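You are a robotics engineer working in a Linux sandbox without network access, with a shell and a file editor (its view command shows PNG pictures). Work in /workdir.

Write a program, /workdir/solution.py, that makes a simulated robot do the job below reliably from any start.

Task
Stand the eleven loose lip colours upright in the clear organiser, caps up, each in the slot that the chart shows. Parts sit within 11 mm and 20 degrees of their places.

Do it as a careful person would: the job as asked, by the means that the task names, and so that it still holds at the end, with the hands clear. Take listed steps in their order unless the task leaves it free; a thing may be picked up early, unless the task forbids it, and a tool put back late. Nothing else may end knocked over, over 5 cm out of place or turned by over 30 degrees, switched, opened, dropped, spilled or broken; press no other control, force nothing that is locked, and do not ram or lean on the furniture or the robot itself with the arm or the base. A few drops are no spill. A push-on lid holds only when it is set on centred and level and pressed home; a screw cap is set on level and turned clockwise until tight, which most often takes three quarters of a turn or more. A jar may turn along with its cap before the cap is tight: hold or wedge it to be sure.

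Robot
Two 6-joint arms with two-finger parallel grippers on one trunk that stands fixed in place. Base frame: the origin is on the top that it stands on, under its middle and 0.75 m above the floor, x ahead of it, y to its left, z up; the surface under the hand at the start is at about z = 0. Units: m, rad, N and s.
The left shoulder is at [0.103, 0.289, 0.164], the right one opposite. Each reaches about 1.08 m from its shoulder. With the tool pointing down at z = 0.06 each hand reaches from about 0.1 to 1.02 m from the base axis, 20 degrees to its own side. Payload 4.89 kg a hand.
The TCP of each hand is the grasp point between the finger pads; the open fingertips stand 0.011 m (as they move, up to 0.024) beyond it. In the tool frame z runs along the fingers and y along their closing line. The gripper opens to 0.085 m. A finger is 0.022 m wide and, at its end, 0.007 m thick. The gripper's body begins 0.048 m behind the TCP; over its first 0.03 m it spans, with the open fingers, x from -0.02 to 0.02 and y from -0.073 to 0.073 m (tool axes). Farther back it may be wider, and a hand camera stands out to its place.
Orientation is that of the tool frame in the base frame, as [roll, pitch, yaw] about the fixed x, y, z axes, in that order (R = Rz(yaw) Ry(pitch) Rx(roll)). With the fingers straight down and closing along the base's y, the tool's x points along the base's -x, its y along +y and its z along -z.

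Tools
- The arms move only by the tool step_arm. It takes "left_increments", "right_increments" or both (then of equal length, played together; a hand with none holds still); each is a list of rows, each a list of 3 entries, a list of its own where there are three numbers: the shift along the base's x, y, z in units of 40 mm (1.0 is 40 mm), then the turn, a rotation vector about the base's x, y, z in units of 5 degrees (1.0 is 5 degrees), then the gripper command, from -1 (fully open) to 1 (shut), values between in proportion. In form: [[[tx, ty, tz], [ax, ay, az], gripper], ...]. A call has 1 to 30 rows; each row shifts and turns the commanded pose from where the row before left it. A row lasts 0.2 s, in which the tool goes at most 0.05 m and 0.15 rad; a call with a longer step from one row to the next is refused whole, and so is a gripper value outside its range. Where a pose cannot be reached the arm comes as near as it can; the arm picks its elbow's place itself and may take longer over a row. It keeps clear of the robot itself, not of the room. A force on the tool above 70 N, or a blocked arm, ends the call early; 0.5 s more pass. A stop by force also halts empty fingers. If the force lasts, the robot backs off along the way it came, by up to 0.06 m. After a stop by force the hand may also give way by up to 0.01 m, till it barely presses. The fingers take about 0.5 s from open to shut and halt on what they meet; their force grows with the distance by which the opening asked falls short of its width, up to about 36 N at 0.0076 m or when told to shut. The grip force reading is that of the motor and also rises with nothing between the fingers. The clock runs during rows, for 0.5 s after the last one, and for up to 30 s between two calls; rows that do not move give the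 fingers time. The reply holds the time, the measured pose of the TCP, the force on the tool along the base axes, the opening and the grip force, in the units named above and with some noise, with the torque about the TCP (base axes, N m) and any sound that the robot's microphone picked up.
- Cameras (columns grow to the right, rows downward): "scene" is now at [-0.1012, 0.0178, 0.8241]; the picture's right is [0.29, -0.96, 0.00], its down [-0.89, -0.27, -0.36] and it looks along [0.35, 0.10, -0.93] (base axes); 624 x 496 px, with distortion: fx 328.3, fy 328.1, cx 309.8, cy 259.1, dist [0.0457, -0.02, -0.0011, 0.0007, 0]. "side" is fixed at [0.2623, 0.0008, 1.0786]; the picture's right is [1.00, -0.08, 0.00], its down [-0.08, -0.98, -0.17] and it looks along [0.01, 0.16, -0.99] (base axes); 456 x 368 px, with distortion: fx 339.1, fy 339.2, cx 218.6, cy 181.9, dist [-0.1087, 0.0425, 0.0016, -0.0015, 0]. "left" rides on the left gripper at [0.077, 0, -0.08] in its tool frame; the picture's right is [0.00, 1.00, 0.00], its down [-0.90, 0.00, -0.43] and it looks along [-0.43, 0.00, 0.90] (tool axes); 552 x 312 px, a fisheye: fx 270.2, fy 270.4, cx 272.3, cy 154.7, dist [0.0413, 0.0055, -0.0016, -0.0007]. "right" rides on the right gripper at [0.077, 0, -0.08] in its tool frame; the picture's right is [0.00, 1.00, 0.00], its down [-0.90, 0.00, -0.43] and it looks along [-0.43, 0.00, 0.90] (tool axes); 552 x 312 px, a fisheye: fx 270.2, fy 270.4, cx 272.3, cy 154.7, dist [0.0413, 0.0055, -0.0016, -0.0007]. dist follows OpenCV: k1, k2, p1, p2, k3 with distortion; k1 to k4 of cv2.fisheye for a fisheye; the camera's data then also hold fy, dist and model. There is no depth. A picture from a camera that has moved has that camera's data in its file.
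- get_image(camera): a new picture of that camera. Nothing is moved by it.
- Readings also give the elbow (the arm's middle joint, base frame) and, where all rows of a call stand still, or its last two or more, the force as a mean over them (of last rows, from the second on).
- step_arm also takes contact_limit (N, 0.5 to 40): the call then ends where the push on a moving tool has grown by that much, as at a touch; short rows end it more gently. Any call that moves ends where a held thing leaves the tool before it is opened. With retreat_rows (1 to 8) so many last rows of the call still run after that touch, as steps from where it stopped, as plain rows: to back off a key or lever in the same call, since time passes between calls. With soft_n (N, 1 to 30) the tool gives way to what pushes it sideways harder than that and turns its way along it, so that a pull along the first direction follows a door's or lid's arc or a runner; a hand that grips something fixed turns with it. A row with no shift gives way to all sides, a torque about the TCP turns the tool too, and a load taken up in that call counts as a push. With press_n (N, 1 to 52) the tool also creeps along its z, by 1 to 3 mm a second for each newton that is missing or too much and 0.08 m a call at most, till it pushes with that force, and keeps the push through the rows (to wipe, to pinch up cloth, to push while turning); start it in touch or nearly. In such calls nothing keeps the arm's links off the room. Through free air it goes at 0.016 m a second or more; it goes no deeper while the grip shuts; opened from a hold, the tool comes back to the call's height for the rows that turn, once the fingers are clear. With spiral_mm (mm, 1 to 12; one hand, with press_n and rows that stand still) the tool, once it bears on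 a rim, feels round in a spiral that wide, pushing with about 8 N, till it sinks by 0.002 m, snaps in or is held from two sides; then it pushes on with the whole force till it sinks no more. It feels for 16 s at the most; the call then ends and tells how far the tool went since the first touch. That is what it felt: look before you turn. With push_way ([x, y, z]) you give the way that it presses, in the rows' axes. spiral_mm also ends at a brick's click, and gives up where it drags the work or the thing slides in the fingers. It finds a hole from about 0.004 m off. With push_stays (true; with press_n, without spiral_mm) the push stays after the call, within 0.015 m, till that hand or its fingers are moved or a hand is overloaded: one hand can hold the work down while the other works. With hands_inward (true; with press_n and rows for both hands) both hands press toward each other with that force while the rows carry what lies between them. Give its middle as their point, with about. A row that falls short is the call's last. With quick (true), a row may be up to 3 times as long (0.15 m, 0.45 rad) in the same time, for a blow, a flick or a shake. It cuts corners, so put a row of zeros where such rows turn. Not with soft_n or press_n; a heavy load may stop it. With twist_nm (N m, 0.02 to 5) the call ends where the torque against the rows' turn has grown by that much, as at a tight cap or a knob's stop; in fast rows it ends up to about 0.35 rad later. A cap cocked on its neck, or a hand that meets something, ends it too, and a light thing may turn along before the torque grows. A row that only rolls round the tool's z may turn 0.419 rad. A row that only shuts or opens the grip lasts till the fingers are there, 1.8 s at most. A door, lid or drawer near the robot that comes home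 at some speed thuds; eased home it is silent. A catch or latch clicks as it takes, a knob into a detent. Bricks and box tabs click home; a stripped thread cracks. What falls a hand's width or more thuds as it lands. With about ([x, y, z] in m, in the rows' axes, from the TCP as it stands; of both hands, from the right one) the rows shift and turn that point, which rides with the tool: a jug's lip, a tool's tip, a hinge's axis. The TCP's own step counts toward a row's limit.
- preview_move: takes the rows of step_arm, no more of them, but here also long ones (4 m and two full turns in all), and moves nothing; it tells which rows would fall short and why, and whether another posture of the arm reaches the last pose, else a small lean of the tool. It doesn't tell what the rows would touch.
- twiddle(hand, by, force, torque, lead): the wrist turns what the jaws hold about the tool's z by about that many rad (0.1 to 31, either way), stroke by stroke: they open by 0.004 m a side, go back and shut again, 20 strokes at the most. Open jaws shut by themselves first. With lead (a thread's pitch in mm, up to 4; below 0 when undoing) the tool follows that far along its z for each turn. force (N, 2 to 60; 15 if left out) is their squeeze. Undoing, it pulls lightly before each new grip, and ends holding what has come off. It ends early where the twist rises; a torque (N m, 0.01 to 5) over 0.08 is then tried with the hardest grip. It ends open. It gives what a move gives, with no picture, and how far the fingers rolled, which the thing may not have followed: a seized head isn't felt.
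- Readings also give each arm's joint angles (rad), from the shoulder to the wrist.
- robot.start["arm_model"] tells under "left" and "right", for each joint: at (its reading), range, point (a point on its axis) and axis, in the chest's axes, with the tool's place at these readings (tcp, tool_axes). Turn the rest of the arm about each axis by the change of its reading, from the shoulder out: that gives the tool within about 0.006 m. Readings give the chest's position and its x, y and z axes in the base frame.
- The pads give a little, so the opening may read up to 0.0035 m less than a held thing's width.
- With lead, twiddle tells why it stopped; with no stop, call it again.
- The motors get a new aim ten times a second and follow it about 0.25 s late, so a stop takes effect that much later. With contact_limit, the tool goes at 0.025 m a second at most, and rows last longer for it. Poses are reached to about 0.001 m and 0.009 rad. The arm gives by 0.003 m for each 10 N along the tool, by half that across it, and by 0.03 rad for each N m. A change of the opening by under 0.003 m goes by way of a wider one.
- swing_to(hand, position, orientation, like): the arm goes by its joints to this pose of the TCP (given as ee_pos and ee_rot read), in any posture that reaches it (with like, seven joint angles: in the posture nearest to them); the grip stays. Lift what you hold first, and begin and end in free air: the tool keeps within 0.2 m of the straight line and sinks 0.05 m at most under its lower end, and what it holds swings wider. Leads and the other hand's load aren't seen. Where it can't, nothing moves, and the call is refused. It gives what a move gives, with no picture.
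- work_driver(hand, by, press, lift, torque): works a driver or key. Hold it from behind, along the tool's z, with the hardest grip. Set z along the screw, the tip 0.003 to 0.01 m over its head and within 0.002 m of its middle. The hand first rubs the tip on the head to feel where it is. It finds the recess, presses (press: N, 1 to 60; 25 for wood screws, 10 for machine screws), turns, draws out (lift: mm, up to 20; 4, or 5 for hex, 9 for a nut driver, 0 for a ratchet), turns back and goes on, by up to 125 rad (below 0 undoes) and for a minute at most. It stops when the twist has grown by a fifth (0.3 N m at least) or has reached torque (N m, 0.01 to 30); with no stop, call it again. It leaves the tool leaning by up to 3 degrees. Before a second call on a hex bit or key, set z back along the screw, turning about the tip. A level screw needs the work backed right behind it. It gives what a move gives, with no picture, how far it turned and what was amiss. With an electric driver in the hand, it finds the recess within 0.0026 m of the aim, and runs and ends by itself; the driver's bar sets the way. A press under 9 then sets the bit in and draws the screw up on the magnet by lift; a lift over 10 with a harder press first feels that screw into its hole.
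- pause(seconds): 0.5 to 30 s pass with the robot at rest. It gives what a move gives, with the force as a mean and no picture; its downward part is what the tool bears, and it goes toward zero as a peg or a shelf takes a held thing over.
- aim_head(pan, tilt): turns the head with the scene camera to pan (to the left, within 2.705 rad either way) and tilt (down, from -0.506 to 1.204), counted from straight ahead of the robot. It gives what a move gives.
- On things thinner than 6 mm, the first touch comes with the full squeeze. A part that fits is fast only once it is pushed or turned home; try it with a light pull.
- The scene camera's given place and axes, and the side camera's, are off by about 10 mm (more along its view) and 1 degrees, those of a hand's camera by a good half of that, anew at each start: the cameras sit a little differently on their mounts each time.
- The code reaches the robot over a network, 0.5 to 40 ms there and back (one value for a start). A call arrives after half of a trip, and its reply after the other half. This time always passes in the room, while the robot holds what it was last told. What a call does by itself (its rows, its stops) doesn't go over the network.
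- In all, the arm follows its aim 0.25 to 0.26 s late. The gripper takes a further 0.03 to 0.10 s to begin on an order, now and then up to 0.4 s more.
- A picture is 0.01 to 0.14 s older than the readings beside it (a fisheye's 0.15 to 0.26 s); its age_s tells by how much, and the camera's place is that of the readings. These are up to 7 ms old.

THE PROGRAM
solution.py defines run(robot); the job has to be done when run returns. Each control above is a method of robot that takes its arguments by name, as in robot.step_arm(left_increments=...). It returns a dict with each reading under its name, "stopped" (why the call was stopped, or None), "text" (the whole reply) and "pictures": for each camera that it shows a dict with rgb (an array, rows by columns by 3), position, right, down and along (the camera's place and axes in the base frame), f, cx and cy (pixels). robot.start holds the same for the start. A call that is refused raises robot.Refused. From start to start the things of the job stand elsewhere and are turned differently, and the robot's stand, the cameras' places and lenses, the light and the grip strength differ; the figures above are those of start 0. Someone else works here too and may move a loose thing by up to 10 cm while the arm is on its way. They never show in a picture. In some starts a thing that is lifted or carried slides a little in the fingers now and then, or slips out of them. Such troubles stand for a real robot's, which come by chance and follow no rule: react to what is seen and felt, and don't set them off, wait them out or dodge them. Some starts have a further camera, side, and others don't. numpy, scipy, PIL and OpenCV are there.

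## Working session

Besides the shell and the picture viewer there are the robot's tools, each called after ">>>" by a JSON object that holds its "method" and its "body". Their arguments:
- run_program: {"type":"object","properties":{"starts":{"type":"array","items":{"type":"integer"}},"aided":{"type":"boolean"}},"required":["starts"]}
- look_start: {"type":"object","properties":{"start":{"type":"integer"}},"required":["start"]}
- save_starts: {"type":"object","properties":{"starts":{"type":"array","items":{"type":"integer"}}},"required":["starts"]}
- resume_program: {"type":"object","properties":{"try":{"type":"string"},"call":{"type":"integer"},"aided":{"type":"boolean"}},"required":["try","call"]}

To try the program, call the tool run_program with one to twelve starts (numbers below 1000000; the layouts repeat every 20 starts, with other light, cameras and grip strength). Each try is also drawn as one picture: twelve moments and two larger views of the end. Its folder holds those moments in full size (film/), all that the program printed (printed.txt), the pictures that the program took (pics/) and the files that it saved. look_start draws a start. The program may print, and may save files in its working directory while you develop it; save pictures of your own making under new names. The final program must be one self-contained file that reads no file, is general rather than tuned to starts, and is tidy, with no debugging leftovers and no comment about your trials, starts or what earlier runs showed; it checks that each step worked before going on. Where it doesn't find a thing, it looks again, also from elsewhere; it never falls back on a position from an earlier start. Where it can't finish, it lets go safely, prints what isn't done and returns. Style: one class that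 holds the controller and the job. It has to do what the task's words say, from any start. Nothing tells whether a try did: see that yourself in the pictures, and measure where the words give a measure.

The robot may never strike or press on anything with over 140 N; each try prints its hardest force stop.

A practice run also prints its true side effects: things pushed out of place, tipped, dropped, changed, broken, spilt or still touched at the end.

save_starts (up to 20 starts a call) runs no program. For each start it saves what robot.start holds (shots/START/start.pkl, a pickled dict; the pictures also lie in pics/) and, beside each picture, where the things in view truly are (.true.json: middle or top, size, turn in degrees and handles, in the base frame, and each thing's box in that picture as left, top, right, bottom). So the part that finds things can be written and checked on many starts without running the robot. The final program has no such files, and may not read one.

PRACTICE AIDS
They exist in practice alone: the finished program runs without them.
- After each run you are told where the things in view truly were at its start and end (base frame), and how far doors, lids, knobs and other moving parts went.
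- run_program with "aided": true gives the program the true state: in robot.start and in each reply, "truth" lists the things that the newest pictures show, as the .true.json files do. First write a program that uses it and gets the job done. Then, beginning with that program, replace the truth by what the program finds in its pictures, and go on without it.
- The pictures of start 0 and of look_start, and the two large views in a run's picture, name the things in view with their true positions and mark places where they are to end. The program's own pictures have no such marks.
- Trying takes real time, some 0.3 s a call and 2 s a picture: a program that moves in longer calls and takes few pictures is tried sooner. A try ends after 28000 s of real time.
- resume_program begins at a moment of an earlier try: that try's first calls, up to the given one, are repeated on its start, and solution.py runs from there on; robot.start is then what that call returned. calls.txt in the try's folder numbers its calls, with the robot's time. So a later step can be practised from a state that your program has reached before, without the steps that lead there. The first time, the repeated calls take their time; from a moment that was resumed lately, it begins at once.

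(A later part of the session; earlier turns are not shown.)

>>> {"method": "run_program", "body": {"starts": [158,159,160,161,162,163,164,165,166,167,168,169]}}

```text
start 158: the program ran to its end; ended at 654 s after 486 calls; force stops 0; side effects: none; picture: runs/041_start158/film.png
truly, at the start (base frame, m): slim nude lip gloss middle [0.24, -0.118, 0.007], turned -88.0 degrees; coral lip gloss middle [0.233, -0.21, 0.007], turned -89.0 degrees; spare mauve lip gloss middle [0.237, 0.084, 0.008], turned -99.0 degrees; rose lip gloss middle [0.226, 0.171, 0.007], turned -104.0 degrees; grey lip gloss middle [0.304, 0.038, 0.008], turned -77.0 degrees; lilac lip gloss middle [0.261, -0.247, 0.008], turned -88.0 degrees; black lipstick middle [0.295, -0.024, 0.014], turned -29.0 degrees; blush pink lip gloss middle [0.241, -0.159, 0.009], turned -99.0 degrees; yellow lip gloss middle [0.23, 0.22, 0.011], turned -89.0 degrees; spare cherry lip gloss middle [0.274, -0.074, 0.008], turned -92.0 degrees; red and white lipstick middle [0.406, 0.231, 0.015], turned -122.0 degrees; grey-blue click pen button middle [0.598, 0.327, 0.168], slid to -0.0 (shut 0.0, open 0.005); white and lime pen button middle [0.614, 0.313, 0.166], slid to -0.0 (shut 0.0, open 0.005); gold pen cap middle [0.618, 0.296, 0.148], turned -59.0 degrees; mint pen cap middle [0.566, 0.321, 0.13], turned -59.0 degrees; short black pen cap middle [0.581, 0.325, 0.123], turned -58.0 degrees
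truly, at the end (base frame, m): slim nude lip gloss middle [0.375, -0.049, 0.05], turned 68.0 degrees; coral lip gloss middle [0.375, -0.076, 0.042], turned 89.0 degrees; spare mauve lip gloss middle [0.375, -0.102, 0.045], turned 123.0 degrees; rose lip gloss middle [0.375, -0.128, 0.043], turned 146.0 degrees; grey lip gloss middle [0.375, -0.154, 0.03], turned 124.0 degrees; lilac lip gloss middle [0.376, -0.18, 0.044], turned 135.0 degrees; black lipstick middle [0.349, -0.048, 0.017], turned -94.0 degrees; blush pink lip gloss middle [0.351, -0.074, 0.033], turned 25.0 degrees; yellow lip gloss middle [0.349, -0.101, 0.032], turned 69.0 degrees; spare cherry lip gloss middle [0.349, -0.154, 0.04], turned 75.0 degrees; red and white lipstick middle [0.349, -0.18, 0.018], turned -173.0 degrees; slim nude lip gloss wand middle [0.375, -0.049, 0.079], turned 68.0 degrees; beige square lip gloss wand middle [0.427, -0.05, 0.103], turned -90.0 degrees; plum lip gloss wand middle [0.427, -0.072, 0.103], turned -90.0 degrees; square dusty pink lip gloss wand middle [0.401, -0.05, 0.079], turned -90.0 degrees; dark teal lip gloss wand middle [0.427, -0.097, 0.103], turned -90.0 degrees
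truly, parts that move: grey-blue click pen button slides from 0 (shut) to 5 (open) mm: -0 at the start, -0 to -0 on the way, -0 at the end; white and lime pen button slides from 0 (shut) to 5 (open) mm: -0 at the start, -0 to -0 on the way, -0 at the end
All eleven stand in their slots.

start 159: the program ran to its end; ended at 645 s after 485 calls; force stops 0; side effects: none; picture: runs/041_start159/film.png
truly, at the start (base frame, m): slim nude lip gloss middle [0.25, -0.162, 0.007], turned -96.0 degrees; coral lip gloss middle [0.276, -0.269, 0.007], turned -93.0 degrees; spare mauve lip gloss middle [0.254, 0.026, 0.008], turned -91.0 degrees; rose lip gloss middle [0.226, 0.107, 0.007], turned -78.0 degrees; grey lip gloss middle [0.271, -0.024, 0.008], turned -90.0 degrees; lilac lip gloss middle [0.269, -0.308, 0.008], turned -81.0 degrees; black lipstick middle [0.242, -0.06, 0.014], turned -70.0 degrees; blush pink lip gloss middle [0.228, -0.212, 0.009], turned -87.0 degrees; yellow lip gloss middle [0.237, 0.161, 0.011], turned -100.0 degrees; spare cherry lip gloss middle [0.265, -0.118, 0.008], turned -87.0 degrees; red and white lipstick middle [0.317, 0.186, 0.015], turned 30.0 degrees; grey-blue click pen button middle [0.598, 0.276, 0.168], slid to -0.0 (shut 0.0, open 0.005); white and lime pen button middle [0.614, 0.263, 0.166], slid to -0.0 (shut 0.0, open 0.005); green-capped pen cap middle [0.552, 0.242, 0.123], turned -59.0 degrees; mint pen cap middle [0.566, 0.271, 0.13], turned -59.0 degrees; grey-capped pen cap middle [0.557, 0.226, 0.119], turned -59.0 degrees
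truly, at the end (base frame, m): slim nude lip gloss middle [0.374, -0.099, 0.05], turned 71.0 degrees; coral lip gloss middle [0.374, -0.125, 0.042], turned 92.0 degrees; spare mauve lip gloss middle [0.375, -0.152, 0.045], turned 129.0 degrees; rose lip gloss middle [0.375, -0.178, 0.043], turned 124.0 degrees; grey lip gloss middle [0.376, -0.204, 0.03], turned 126.0 degrees; lilac lip gloss middle [0.376, -0.229, 0.044], turned 135.0 degrees; black lipstick middle [0.348, -0.099, 0.017], turned -120.0 degrees; blush pink lip gloss middle [0.35, -0.126, 0.033], turned 25.0 degrees; yellow lip gloss middle [0.349, -0.152, 0.032], turned 71.0 degrees; spare cherry lip gloss middle [0.35, -0.204, 0.04], turned 74.0 degrees; red and white lipstick middle [0.35, -0.23, 0.018], turned -20.0 degrees; slim nude lip gloss wand middle [0.374, -0.099, 0.079], turned 71.0 degrees; beige square lip gloss wand middle [0.427, -0.1, 0.103], turned -90.0 degrees; plum lip gloss wand middle [0.427, -0.122, 0.103], turned -90.0 degrees; square dusty pink lip gloss wand middle [0.401, -0.101, 0.079], turned -90.0 degrees; dark teal lip gloss wand middle [0.427, -0.147, 0.103], turned -90.0 degrees
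truly, parts that move: grey-blue click pen button slides from 0 (shut) to 5 (open) mm: -0 at the start, -0 to -0 on the way, -0 at the end; white and lime pen button slides from 0 (shut) to 5 (open) mm: -0 at the start, -0 to -0 on the way, -0 at the end
All eleven stand in their slots.

start 160: the program ran to its end; ended at 722 s after 541 calls; force stops 0; side effects: none; picture: runs/041_start160/film.png
truly, at the start (base frame, m): slim nude lip gloss middle [0.263, -0.059, 0.007], turned -83.0 degrees; coral lip gloss middle [0.273, -0.154, 0.007], turned -78.0 degrees; spare mauve lip gloss middle [0.226, 0.137, 0.008], turned -103.0 degrees; rose lip gloss middle [0.243, 0.231, 0.007], turned -79.0 degrees; grey lip gloss middle [0.273, 0.089, 0.008], turned -81.0 degrees; lilac lip gloss middle [0.226, -0.218, 0.008], turned -109.0 degrees; black lipstick middle [0.215, 0.032, 0.014], turned 130.0 degrees; blush pink lip gloss middle [0.244, -0.101, 0.009], turned -89.0 degrees; yellow lip gloss middle [0.23, 0.285, 0.011], turned -98.0 degrees; spare cherry lip gloss middle [0.258, -0.014, 0.008], turned -83.0 degrees; red and white lipstick middle [0.336, 0.19, 0.015], turned -33.0 degrees; grey-blue click pen button middle [0.598, 0.376, 0.168], slid to -0.0 (shut 0.0, open 0.005); white and lime pen button middle [0.614, 0.363, 0.166], slid to -0.0 (shut 0.0, open 0.005); mint pen cap middle [0.566, 0.371, 0.13], turned -59.0 degrees; gold pen cap middle [0.618, 0.346, 0.148], turned -59.0 degrees; short black pen cap middle [0.581, 0.375, 0.123], turned -58.0 degrees
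truly, at the end (base frame, m): slim nude lip gloss middle [0.375, -0.001, 0.05], turned 67.0 degrees; coral lip gloss middle [0.377, -0.028, 0.042], turned 90.0 degrees; spare mauve lip gloss middle [0.377, -0.054, 0.045], turned -50.0 degrees; rose lip gloss middle [0.376, -0.081, 0.043], turned 134.0 degrees; grey lip gloss middle [0.378, -0.107, 0.03], turned 125.0 degrees; lilac lip gloss middle [0.377, -0.131, 0.044], turned 135.0 degrees; black lipstick middle [0.35, -0.002, 0.017], turned 70.0 degrees; blush pink lip gloss middle [0.349, -0.028, 0.033], turned 26.0 degrees; yellow lip gloss middle [0.35, -0.054, 0.032], turned 76.0 degrees; spare cherry lip gloss middle [0.35, -0.105, 0.04], turned 76.0 degrees; red and white lipstick middle [0.35, -0.131, 0.018], turned -83.0 degrees; slim nude lip gloss wand middle [0.375, -0.001, 0.079], turned 67.0 degrees; beige square lip gloss wand middle [0.426, -0.001, 0.103], turned -90.0 degrees; plum lip gloss wand middle [0.427, -0.023, 0.103], turned -90.0 degrees; square dusty pink lip gloss wand middle [0.4, -0.001, 0.079], turned -90.0 degrees; dark teal lip gloss wand middle [0.427, -0.048, 0.103], turned -90.0 degrees
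truly, parts that move: grey-blue click pen button slides from 0 (shut) to 5 (open) mm: -0 at the start, -0 to -0 on the way, -0 at the end; white and lime pen button slides from 0 (shut) to 5 (open) mm: -0 at the start, -0 to -0 on the way, -0 at the end
Trouble: the mauve gloss left the fingers
Trouble: the mauve gloss left the fingers
All eleven stand in their slots.

start 161: the program ran to its end; ended at 702 s after 515 calls; force stops 0; side effects: none; picture: runs/041_start161/film.png
truly, at the start (base frame, m): slim nude lip gloss middle [0.222, -0.071, 0.007], turned -90.0 degrees; coral lip gloss middle [0.205, -0.154, 0.007], turned -89.0 degrees; spare mauve lip gloss middle [0.219, 0.124, 0.008], turned -85.0 degrees; rose lip gloss middle [0.186, 0.223, 0.007], turned -106.0 degrees; grey lip gloss middle [0.265, 0.084, 0.008], turned -92.0 degrees; lilac lip gloss middle [0.225, -0.202, 0.008], turned -95.0 degrees; black lipstick middle [0.169, 0.028, 0.014], turned 179.0 degrees; blush pink lip gloss middle [0.232, -0.114, 0.009], turned -92.0 degrees; yellow lip gloss middle [0.173, 0.282, 0.011], turned -82.0 degrees; spare cherry lip gloss middle [0.192, -0.027, 0.008], turned -94.0 degrees; red and white lipstick middle [0.296, 0.16, 0.015], turned -29.0 degrees; dark teal lip gloss wand middle [0.377, -0.047, 0.103], turned -90.0 degrees; plum lip gloss wand middle [0.377, -0.022, 0.103], turned -90.0 degrees; pink rosette lip gloss wand middle [0.377, -0.074, 0.102], turned -90.0 degrees; beige square lip gloss wand middle [0.377, 0.0, 0.103], turned -90.0 degrees; brick-red lip gloss wand middle [0.378, -0.13, 0.095], turned -90.0 degrees
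truly, at the end (base frame, m): slim nude lip gloss middle [0.325, 0.001, 0.05], turned 71.0 degrees; coral lip gloss middle [0.323, -0.026, 0.042], turned 88.0 degrees; spare mauve lip gloss middle [0.325, -0.053, 0.045], turned 124.0 degrees; rose lip gloss middle [0.323, -0.079, 0.043], turned 125.0 degrees; grey lip gloss middle [0.324, -0.106, 0.03], turned 131.0 degrees; lilac lip gloss middle [0.328, -0.131, 0.044], turned 136.0 degrees; black lipstick middle [0.298, -0.001, 0.017], turned 129.0 degrees; blush pink lip gloss middle [0.299, -0.026, 0.033], turned 20.0 degrees; yellow lip gloss middle [0.299, -0.054, 0.032], turned 81.0 degrees; spare cherry lip gloss middle [0.299, -0.106, 0.04], turned 77.0 degrees; red and white lipstick middle [0.3, -0.132, 0.018], turned -36.0 degrees; slim nude lip gloss wand middle [0.325, 0.001, 0.079], turned 71.0 degrees; beige square lip gloss wand middle [0.376, -0.001, 0.103], turned -90.0 degrees; plum lip gloss wand middle [0.377, -0.023, 0.103], turned -90.0 degrees; square dusty pink lip gloss wand middle [0.35, -0.001, 0.079], turned -90.0 degrees; dark teal lip gloss wand middle [0.377, -0.048, 0.103], turned -90.0 degrees
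truly, parts that move: grey-blue click pen button slides from 0 (shut) to 5 (open) mm: -0 at the start, -0 to -0 on the way, -0 at the end; white and lime pen button slides from 0 (shut) to 5 (open) mm: -0 at the start, -0 to -0 on the way, -0 at the end
Trouble: the red and white lipstick has swung in the fingers
All eleven stand in their slots.

start 162: the program ran to its end; ended at 646 s after 489 calls; force stops 0; side effects: none; picture: runs/041_start162/film.png
truly, at the start (base frame, m): slim nude lip gloss middle [0.262, -0.115, 0.007], turned -87.0 degrees; coral lip gloss middle [0.255, -0.215, 0.007], turned -90.0 degrees; spare mauve lip gloss middle [0.24, 0.082, 0.008], turned -96.0 degrees; rose lip gloss middle [0.228, 0.172, 0.007], turned -92.0 degrees; grey lip gloss middle [0.284, 0.026, 0.008], turned -102.0 degrees; lilac lip gloss middle [0.251, -0.26, 0.008], turned -97.0 degrees; black lipstick middle [0.241, -0.024, 0.014], turned 109.0 degrees; blush pink lip gloss middle [0.272, -0.157, 0.009], turned -97.0 degrees; yellow lip gloss middle [0.222, 0.224, 0.011], turned -92.0 degrees; spare cherry lip gloss middle [0.261, -0.079, 0.008], turned -96.0 degrees; red and white lipstick middle [0.318, 0.208, 0.015], turned 109.0 degrees; grey-blue click pen button middle [0.598, 0.327, 0.168], slid to -0.0 (shut 0.0, open 0.005); white and lime pen button middle [0.614, 0.313, 0.166], slid to -0.0 (shut 0.0, open 0.005); plum lip gloss wand middle [0.427, -0.072, 0.103], turned -90.0 degrees; dark teal lip gloss wand middle [0.427, -0.097, 0.103], turned -90.0 degrees; beige square lip gloss wand middle [0.427, -0.05, 0.103], turned -90.0 degrees
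truly, at the end (base frame, m): slim nude lip gloss middle [0.374, -0.049, 0.05], turned 71.0 degrees; coral lip gloss middle [0.374, -0.074, 0.042], turned 88.0 degrees; spare mauve lip gloss middle [0.375, -0.103, 0.045], turned 127.0 degrees; rose lip gloss middle [0.373, -0.127, 0.043], turned 135.0 degrees; grey lip gloss middle [0.375, -0.155, 0.03], turned 130.0 degrees; lilac lip gloss middle [0.376, -0.181, 0.044], turned 135.0 degrees; black lipstick middle [0.348, -0.05, 0.017], turned 64.0 degrees; blush pink lip gloss middle [0.348, -0.075, 0.033], turned 20.0 degrees; yellow lip gloss middle [0.349, -0.103, 0.032], turned 86.0 degrees; spare cherry lip gloss middle [0.35, -0.154, 0.04], turned 73.0 degrees; red and white lipstick middle [0.349, -0.181, 0.018], turned 59.0 degrees; slim nude lip gloss wand middle [0.374, -0.049, 0.079], turned 71.0 degrees; beige square lip gloss wand middle [0.425, -0.05, 0.103], turned -90.0 degrees; plum lip gloss wand middle [0.426, -0.072, 0.103], turned -90.0 degrees; square dusty pink lip gloss wand middle [0.4, -0.051, 0.079], turned -90.0 degrees; dark teal lip gloss wand middle [0.426, -0.097, 0.103], turned -90.0 degrees
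truly, parts that move: grey-blue click pen button slides from 0 (shut) to 5 (open) mm: -0 at the start, -0 to -0 on the way, -0 at the end; white and lime pen button slides from 0 (shut) to 5 (open) mm: -0 at the start, -0 to -0 on the way, -0 at the end
All eleven stand in their slots.

start 163: the program ran to its end; ended at 677 s after 511 calls; force stops 0; side effects: none; picture: runs/041_start163/film.png
truly, at the start (base frame, m): slim nude lip gloss middle [0.195, -0.116, 0.007], turned -90.0 degrees; coral lip gloss middle [0.214, -0.21, 0.007], turned -92.0 degrees; spare mauve lip gloss middle [0.195, 0.076, 0.008], turned -90.0 degrees; rose lip gloss middle [0.185, 0.172, 0.007], turned -91.0 degrees; grey lip gloss middle [0.228, 0.038, 0.008], turned -93.0 degrees; lilac lip gloss middle [0.186, -0.245, 0.008], turned -88.0 degrees; black lipstick middle [0.127, -0.024, 0.014], turned -34.0 degrees; blush pink lip gloss middle [0.173, -0.162, 0.009], turned -94.0 degrees; yellow lip gloss middle [0.188, 0.238, 0.011], turned -94.0 degrees; spare cherry lip gloss middle [0.228, -0.076, 0.008], turned -108.0 degrees; red and white lipstick middle [0.27, 0.16, 0.015], turned 95.0 degrees; grey-blue click pen button middle [0.548, 0.327, 0.168], slid to -0.0 (shut 0.0, open 0.005); white and lime pen button middle [0.564, 0.313, 0.166], slid to -0.0 (shut 0.0, open 0.005); gold pen cap middle [0.568, 0.296, 0.148], turned -59.0 degrees; mint pen cap middle [0.516, 0.321, 0.13], turned -59.0 degrees; green-capped pen cap middle [0.502, 0.292, 0.123], turned -59.0 degrees
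truly, at the end (base frame, m): slim nude lip gloss middle [0.324, -0.049, 0.05], turned 68.0 degrees; coral lip gloss middle [0.325, -0.076, 0.042], turned 89.0 degrees; spare mauve lip gloss middle [0.325, -0.102, 0.045], turned 123.0 degrees; rose lip gloss middle [0.325, -0.127, 0.043], turned 160.0 degrees; grey lip gloss middle [0.324, -0.154, 0.03], turned 124.0 degrees; lilac lip gloss middle [0.326, -0.181, 0.044], turned 136.0 degrees; black lipstick middle [0.299, -0.05, 0.017], turned -54.0 degrees; blush pink lip gloss middle [0.299, -0.076, 0.033], turned 25.0 degrees; yellow lip gloss middle [0.299, -0.103, 0.032], turned 64.0 degrees; spare cherry lip gloss middle [0.299, -0.154, 0.04], turned 74.0 degrees; red and white lipstick middle [0.3, -0.181, 0.018], turned 59.0 degrees; slim nude lip gloss wand middle [0.324, -0.049, 0.079], turned 68.0 degrees; beige square lip gloss wand middle [0.377, -0.05, 0.103], turned -90.0 degrees; plum lip gloss wand middle [0.377, -0.072, 0.103], turned -90.0 degrees; square dusty pink lip gloss wand middle [0.351, -0.051, 0.079], turned -90.0 degrees; dark teal lip gloss wand middle [0.377, -0.097, 0.103], turned -90.0 degrees
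truly, parts that move: grey-blue click pen button slides from 0 (shut) to 5 (open) mm: -0 at the start, -0 to -0 on the way, -0 at the end; white and lime pen button slides from 0 (shut) to 5 (open) mm: -0 at the start, -0 to -0 on the way, -0 at the end
Trouble: the left arm did not get where it was sent
All eleven stand in their slots.

start 164: the program ran to its end; ended at 640 s after 478 calls; force stops 0; side effects: none; picture: runs/041_start164/film.png
truly, at the start (base frame, m): slim nude lip gloss middle [0.266, -0.113, 0.007], turned -88.0 degrees; coral lip gloss middle [0.228, -0.204, 0.007], turned -85.0 degrees; spare mauve lip gloss middle [0.234, 0.082, 0.008], turned -108.0 degrees; rose lip gloss middle [0.232, 0.151, 0.007], turned -121.0 degrees; grey lip gloss middle [0.277, 0.031, 0.008], turned -95.0 degrees; lilac lip gloss middle [0.269, -0.256, 0.008], turned -100.0 degrees; black lipstick middle [0.266, -0.014, 0.014], turned -157.0 degrees; blush pink lip gloss middle [0.251, -0.16, 0.009], turned -86.0 degrees; yellow lip gloss middle [0.24, 0.239, 0.011], turned -87.0 degrees; spare cherry lip gloss middle [0.248, -0.064, 0.008], turned -90.0 degrees; red and white lipstick middle [0.35, 0.132, 0.015], turned 19.0 degrees; grey-blue click pen button middle [0.598, 0.327, 0.168], slid to -0.0 (shut 0.0, open 0.005); lilac highlighter pen cap middle [0.57, 0.265, 0.123], turned -58.0 degrees; white and lime pen button middle [0.614, 0.313, 0.166], slid to -0.0 (shut 0.0, open 0.005); green-capped pen cap middle [0.552, 0.292, 0.123], turned -59.0 degrees; grey-capped pen cap middle [0.556, 0.276, 0.119], turned -59.0 degrees
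truly, at the end (base frame, m): slim nude lip gloss middle [0.375, -0.048, 0.05], turned 62.0 degrees; coral lip gloss middle [0.375, -0.075, 0.042], turned 92.0 degrees; spare mauve lip gloss middle [0.375, -0.102, 0.045], turned 124.0 degrees; rose lip gloss middle [0.375, -0.128, 0.043], turned 114.0 degrees; grey lip gloss middle [0.376, -0.154, 0.03], turned 124.0 degrees; lilac lip gloss middle [0.378, -0.179, 0.044], turned 136.0 degrees; black lipstick middle [0.349, -0.049, 0.017], turned 138.0 degrees; blush pink lip gloss middle [0.348, -0.076, 0.033], turned 21.0 degrees; yellow lip gloss middle [0.349, -0.103, 0.032], turned 75.0 degrees; spare cherry lip gloss middle [0.349, -0.154, 0.04], turned 76.0 degrees; red and white lipstick middle [0.352, -0.179, 0.018], turned -1.0 degrees; slim nude lip gloss wand middle [0.375, -0.048, 0.079], turned 62.0 degrees; beige square lip gloss wand middle [0.426, -0.05, 0.103], turned -90.0 degrees; plum lip gloss wand middle [0.427, -0.072, 0.103], turned -90.0 degrees; square dusty pink lip gloss wand middle [0.401, -0.051, 0.079], turned -90.0 degrees; dark teal lip gloss wand middle [0.427, -0.097, 0.103], turned -90.0 degrees
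truly, parts that move: grey-blue click pen button slides from 0 (shut) to 5 (open) mm: -0 at the start, -0 to -0 on the way, -0 at the end; white and lime pen button slides from 0 (shut) to 5 (open) mm: -0 at the start, -0 to -0 on the way, -0 at the end
All eleven stand in their slots.

start 165: the program ran to its end; ended at 654 s after 491 calls; force stops 0; side effects: none; picture: runs/041_start165/film.png
truly, at the start (base frame, m): slim nude lip gloss middle [0.274, -0.166, 0.007], turned -107.0 degrees; coral lip gloss middle [0.266, -0.256, 0.007], turned -75.0 degrees; spare mauve lip gloss middle [0.251, 0.034, 0.008], turned -85.0 degrees; rose lip gloss middle [0.246, 0.109, 0.007], turned -112.0 degrees; grey lip gloss middle [0.233, -0.032, 0.008], turned -106.0 degrees; lilac lip gloss middle [0.258, -0.313, 0.008], turned -91.0 degrees; black lipstick middle [0.302, -0.057, 0.014], turned 52.0 degrees; blush pink lip gloss middle [0.28, -0.215, 0.009], turned -89.0 degrees; yellow lip gloss middle [0.216, 0.186, 0.011], turned -83.0 degrees; spare cherry lip gloss middle [0.26, -0.114, 0.008], turned -92.0 degrees; red and white lipstick middle [0.349, 0.171, 0.015], turned -46.0 degrees; grey-blue click pen button middle [0.598, 0.276, 0.168], slid to -0.0 (shut 0.0, open 0.005); white and lime pen button middle [0.614, 0.263, 0.166], slid to -0.0 (shut 0.0, open 0.005); lilac highlighter pen cap middle [0.57, 0.215, 0.123], turned -58.0 degrees; green-capped pen cap middle [0.552, 0.242, 0.123], turned -59.0 degrees; grey-capped pen cap middle [0.557, 0.226, 0.119], turned -59.0 degrees
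truly, at the end (base frame, m): slim nude lip gloss middle [0.375, -0.097, 0.05], turned 69.0 degrees; coral lip gloss middle [0.374, -0.124, 0.042], turned 91.0 degrees; spare mauve lip gloss middle [0.373, -0.151, 0.045], turned 124.0 degrees; rose lip gloss middle [0.375, -0.178, 0.043], turned 135.0 degrees; grey lip gloss middle [0.376, -0.204, 0.03], turned 129.0 degrees; lilac lip gloss middle [0.378, -0.23, 0.044], turned 136.0 degrees; black lipstick middle [0.349, -0.1, 0.017], turned -13.0 degrees; blush pink lip gloss middle [0.348, -0.125, 0.033], turned 25.0 degrees; yellow lip gloss middle [0.35, -0.153, 0.032], turned 71.0 degrees; spare cherry lip gloss middle [0.35, -0.204, 0.04], turned 74.0 degrees; red and white lipstick middle [0.351, -0.231, 0.018], turned -81.0 degrees; slim nude lip gloss wand middle [0.375, -0.097, 0.079], turned 69.0 degrees; beige square lip gloss wand middle [0.427, -0.1, 0.103], turned -90.0 degrees; plum lip gloss wand middle [0.427, -0.122, 0.103], turned -90.0 degrees; square dusty pink lip gloss wand middle [0.401, -0.101, 0.079], turned -90.0 degrees; dark teal lip gloss wand middle [0.427, -0.147, 0.103], turned -90.0 degrees
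truly, parts that move: grey-blue click pen button slides from 0 (shut) to 5 (open) mm: -0 at the start, -0 to -0 on the way, -0 at the end; white and lime pen button slides from 0 (shut) to 5 (open) mm: -0 at the start, -0 to -0 on the way, -0 at the end
All eleven stand in their slots.

start 166: the program ran to its end; ended at 651 s after 492 calls; force stops 0; side effects: none; picture: runs/041_start166/film.png
truly, at the start (base frame, m): slim nude lip gloss middle [0.256, -0.11, 0.007], turned -91.0 degrees; coral lip gloss middle [0.227, -0.2, 0.007], turned -88.0 degrees; spare mauve lip gloss middle [0.255, 0.089, 0.008], turned -94.0 degrees; rose lip gloss middle [0.245, 0.158, 0.007], turned -93.0 degrees; grey lip gloss middle [0.29, 0.026, 0.008], turned -89.0 degrees; lilac lip gloss middle [0.267, -0.248, 0.008], turned -91.0 degrees; black lipstick middle [0.232, -0.021, 0.014], turned -176.0 degrees; blush pink lip gloss middle [0.283, -0.153, 0.009], turned -86.0 degrees; yellow lip gloss middle [0.236, 0.221, 0.011], turned -83.0 degrees; spare cherry lip gloss middle [0.225, -0.071, 0.008], turned -83.0 degrees; red and white lipstick middle [0.418, 0.249, 0.015], turned -104.0 degrees; grey-blue click pen button middle [0.598, 0.327, 0.168], slid to -0.0 (shut 0.0, open 0.005); white and lime pen button middle [0.614, 0.313, 0.166], slid to -0.0 (shut 0.0, open 0.005); green-capped pen cap middle [0.552, 0.292, 0.123], turned -59.0 degrees; lilac highlighter pen cap middle [0.57, 0.265, 0.123], turned -58.0 degrees; grey-capped pen cap middle [0.556, 0.276, 0.119], turned -59.0 degrees
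truly, at the end (base frame, m): slim nude lip gloss middle [0.374, -0.05, 0.05], turned 72.0 degrees; coral lip gloss middle [0.374, -0.076, 0.042], turned 92.0 degrees; spare mauve lip gloss middle [0.375, -0.102, 0.045], turned 126.0 degrees; rose lip gloss middle [0.375, -0.128, 0.043], turned 135.0 degrees; grey lip gloss middle [0.375, -0.153, 0.03], turned 130.0 degrees; lilac lip gloss middle [0.378, -0.18, 0.044], turned 136.0 degrees; black lipstick middle [0.348, -0.049, 0.017], turned 133.0 degrees; blush pink lip gloss middle [0.349, -0.076, 0.033], turned 25.0 degrees; yellow lip gloss middle [0.349, -0.102, 0.032], turned 76.0 degrees; spare cherry lip gloss middle [0.35, -0.155, 0.04], turned 77.0 degrees; red and white lipstick middle [0.349, -0.181, 0.018], turned -154.0 degrees; slim nude lip gloss wand middle [0.374, -0.05, 0.079], turned 72.0 degrees; beige square lip gloss wand middle [0.426, -0.05, 0.103], turned -90.0 degrees; plum lip gloss wand middle [0.427, -0.072, 0.103], turned -90.0 degrees; square dusty pink lip gloss wand middle [0.4, -0.051, 0.079], turned -90.0 degrees; dark teal lip gloss wand middle [0.427, -0.097, 0.103], turned -90.0 degrees
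truly, parts that move: grey-blue click pen button slides from 0 (shut) to 5 (open) mm: -0 at the start, -0 to -0 on the way, -0 at the end; white and lime pen button slides from 0 (shut) to 5 (open) mm: -0 at the start, -0 to -0 on the way, -0 at the end
All eleven stand in their slots.

start 167: the program ran to its end; ended at 722 s after 540 calls; force stops 0; side effects: none; picture: runs/041_start167/film.png
truly, at the start (base frame, m): slim nude lip gloss middle [0.251, -0.102, 0.007], turned -94.0 degrees; coral lip gloss middle [0.237, -0.206, 0.007], turned -94.0 degrees; spare mauve lip gloss middle [0.238, 0.093, 0.008], turned -97.0 degrees; rose lip gloss middle [0.239, 0.167, 0.007], turned -117.0 degrees; grey lip gloss middle [0.233, 0.026, 0.008], turned -80.0 degrees; lilac lip gloss middle [0.27, -0.248, 0.008], turned -89.0 degrees; black lipstick middle [0.288, -0.008, 0.014], turned 6.0 degrees; blush pink lip gloss middle [0.284, -0.162, 0.009], turned -98.0 degrees; yellow lip gloss middle [0.234, 0.233, 0.011], turned -88.0 degrees; spare cherry lip gloss middle [0.258, -0.064, 0.008], turned -87.0 degrees; red and white lipstick middle [0.414, 0.187, 0.015], turned -95.0 degrees; dark teal lip gloss wand middle [0.427, -0.097, 0.103], turned -90.0 degrees; plum lip gloss wand middle [0.427, -0.072, 0.103], turned -90.0 degrees; pink rosette lip gloss wand middle [0.427, -0.124, 0.102], turned -90.0 degrees; grey-blue click pen button middle [0.598, 0.327, 0.168], slid to -0.0 (shut 0.0, open 0.005); beige square lip gloss wand middle [0.427, -0.05, 0.103], turned -90.0 degrees
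truly, at the end (base frame, m): slim nude lip gloss middle [0.375, -0.048, 0.05], turned 24.0 degrees; coral lip gloss middle [0.374, -0.076, 0.042], turned 89.0 degrees; spare mauve lip gloss middle [0.375, -0.104, 0.045], turned 126.0 degrees; rose lip gloss middle [0.374, -0.128, 0.043], turned 146.0 degrees; grey lip gloss middle [0.374, -0.154, 0.03], turned 124.0 degrees; lilac lip gloss middle [0.377, -0.18, 0.044], turned 135.0 degrees; black lipstick middle [0.348, -0.049, 0.017], turned -54.0 degrees; blush pink lip gloss middle [0.349, -0.076, 0.033], turned 19.0 degrees; yellow lip gloss middle [0.349, -0.103, 0.032], turned 72.0 degrees; spare cherry lip gloss middle [0.349, -0.155, 0.04], turned 76.0 degrees; red and white lipstick middle [0.349, -0.181, 0.018], turned -84.0 degrees; slim nude lip gloss wand middle [0.375, -0.048, 0.079], turned 24.0 degrees; beige square lip gloss wand middle [0.427, -0.05, 0.103], turned -90.0 degrees; plum lip gloss wand middle [0.427, -0.072, 0.103], turned -90.0 degrees; square dusty pink lip gloss wand middle [0.401, -0.05, 0.079], turned -90.0 degrees; dark teal lip gloss wand middle [0.427, -0.097, 0.103], turned -90.0 degrees
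truly, parts that move: grey-blue click pen button slides from 0 (shut) to 5 (open) mm: -0 at the start, -0 to -0 on the way, -0 at the end; white and lime pen button slides from 0 (shut) to 5 (open) mm: -0 at the start, -0 to -0 on the way, -0 at the end
Trouble: the red and white lipstick has swung in the fingers
Trouble: the cherry gloss left the fingers
Trouble: the nude gloss left the fingers
Trouble: the nude gloss left the fingers
All eleven stand in their slots.

start 168: the program ran to its end; ended at 654 s after 486 calls; force stops 0; side effects: none; picture: runs/041_start168/film.png
truly, at the start (base frame, m): slim nude lip gloss middle [0.272, -0.161, 0.007], turned -91.0 degrees; coral lip gloss middle [0.241, -0.263, 0.007], turned -92.0 degrees; spare mauve lip gloss middle [0.233, 0.036, 0.008], turned -94.0 degrees; rose lip gloss middle [0.243, 0.123, 0.007], turned -97.0 degrees; grey lip gloss middle [0.286, -0.01, 0.008], turned -84.0 degrees; lilac lip gloss middle [0.234, -0.325, 0.008], turned -117.0 degrees; black lipstick middle [0.239, -0.058, 0.014], turned 164.0 degrees; blush pink lip gloss middle [0.261, -0.215, 0.009], turned -102.0 degrees; yellow lip gloss middle [0.22, 0.166, 0.011], turned -92.0 degrees; spare cherry lip gloss middle [0.263, -0.119, 0.008], turned -102.0 degrees; red and white lipstick middle [0.343, 0.064, 0.015], turned 40.0 degrees; lilac highlighter pen cap middle [0.57, 0.215, 0.123], turned -58.0 degrees; white and lime pen button middle [0.614, 0.263, 0.166], slid to -0.0 (shut 0.0, open 0.005); grey-capped pen cap middle [0.557, 0.226, 0.119], turned -59.0 degrees; green-capped pen cap middle [0.552, 0.242, 0.123], turned -59.0 degrees; gold pen cap middle [0.618, 0.246, 0.148], turned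 -59.0 degrees
truly, at the end (base frame, m): slim nude lip gloss middle [0.373, -0.099, 0.05], turned 72.0 degrees; coral lip gloss middle [0.375, -0.126, 0.042], turned 92.0 degrees; spare mauve lip gloss middle [0.375, -0.153, 0.045], turned 132.0 degrees; rose lip gloss middle [0.375, -0.178, 0.043], turned 136.0 degrees; grey lip gloss middle [0.375, -0.204, 0.03], turned 130.0 degrees; lilac lip gloss middle [0.374, -0.229, 0.044], turned 135.0 degrees; black lipstick middle [0.349, -0.1, 0.017], turned 114.0 degrees; blush pink lip gloss middle [0.35, -0.126, 0.033], turned 25.0 degrees; yellow lip gloss middle [0.349, -0.151, 0.032], turned 70.0 degrees; spare cherry lip gloss middle [0.35, -0.206, 0.04], turned 77.0 degrees; red and white lipstick middle [0.349, -0.23, 0.018], turned 34.0 degrees; slim nude lip gloss wand middle [0.373, -0.099, 0.079], turned 72.0 degrees; beige square lip gloss wand middle [0.427, -0.1, 0.103], turned -90.0 degrees; plum lip gloss wand middle [0.427, -0.122, 0.103], turned -90.0 degrees; square dusty pink lip gloss wand middle [0.401, -0.101, 0.079], turned -90.0 degrees; dark teal lip gloss wand middle [0.427, -0.147, 0.103], turned -90.0 degrees
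truly, parts that move: white and lime pen button slides from 0 (shut) to 5 (open) mm: -0 at the start, -0 to -0 on the way, -0 at the end
All eleven stand in their slots.

start 169: the program ran to its end; ended at 644 s after 478 calls; force stops 0; side effects: none; picture: runs/041_start169/film.png
truly, at the start (base frame, m): slim nude lip gloss middle [0.237, -0.17, 0.007], turned -92.0 degrees; coral lip gloss middle [0.228, -0.266, 0.007], turned -79.0 degrees; spare mauve lip gloss middle [0.226, 0.036, 0.008], turned -93.0 degrees; rose lip gloss middle [0.232, 0.111, 0.007], turned -90.0 degrees; grey lip gloss middle [0.249, -0.024, 0.008], turned -98.0 degrees; lilac lip gloss middle [0.248, -0.326, 0.008], turned -87.0 degrees; black lipstick middle [0.27, -0.067, 0.014], turned 134.0 degrees; blush pink lip gloss middle [0.287, -0.216, 0.009], turned -79.0 degrees; yellow lip gloss middle [0.22, 0.164, 0.011], turned -91.0 degrees; spare cherry lip gloss middle [0.259, -0.13, 0.008], turned -101.0 degrees; red and white lipstick middle [0.325, 0.151, 0.015], turned 48.0 degrees; grey-blue click pen button middle [0.598, 0.277, 0.168], slid to -0.0 (shut 0.0, open 0.005); green-capped pen cap middle [0.552, 0.242, 0.123], turned -59.0 degrees; white and lime pen button middle [0.614, 0.263, 0.166], slid to -0.0 (shut 0.0, open 0.005); grey-capped pen cap middle [0.556, 0.226, 0.119], turned -59.0 degrees; mint pen cap middle [0.566, 0.271, 0.13], turned -59.0 degrees
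truly, at the end (base frame, m): slim nude lip gloss middle [0.373, -0.099, 0.05], turned 66.0 degrees; coral lip gloss middle [0.374, -0.128, 0.042], turned 92.0 degrees; spare mauve lip gloss middle [0.374, -0.151, 0.045], turned 129.0 degrees; rose lip gloss middle [0.375, -0.178, 0.043], turned 133.0 degrees; grey lip gloss middle [0.375, -0.204, 0.03], turned 130.0 degrees; lilac lip gloss middle [0.377, -0.229, 0.044], turned 135.0 degrees; black lipstick middle [0.348, -0.1, 0.017], turned 84.0 degrees; blush pink lip gloss middle [0.349, -0.126, 0.033], turned 30.0 degrees; yellow lip gloss middle [0.349, -0.151, 0.032], turned 73.0 degrees; spare cherry lip gloss middle [0.35, -0.205, 0.04], turned 76.0 degrees; red and white lipstick middle [0.349, -0.229, 0.018], turned 12.0 degrees; slim nude lip gloss wand middle [0.373, -0.099, 0.079], turned 66.0 degrees; beige square lip gloss wand middle [0.427, -0.1, 0.103], turned -90.0 degrees; plum lip gloss wand middle [0.427, -0.122, 0.103], turned -90.0 degrees; square dusty pink lip gloss wand middle [0.401, -0.1, 0.079], turned -90.0 degrees; dark teal lip gloss wand middle [0.427, -0.147, 0.103], turned -90.0 degrees
truly, parts that move: grey-blue click pen button slides from 0 (shut) to 5 (open) mm: -0 at the start, -0 to -0 on the way, -0 at the end; white and lime pen button slides from 0 (shut) to 5 (open) mm: -0 at the start, -0 to -0 on the way, -0 at the end
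All eleven stand in their slots.
```

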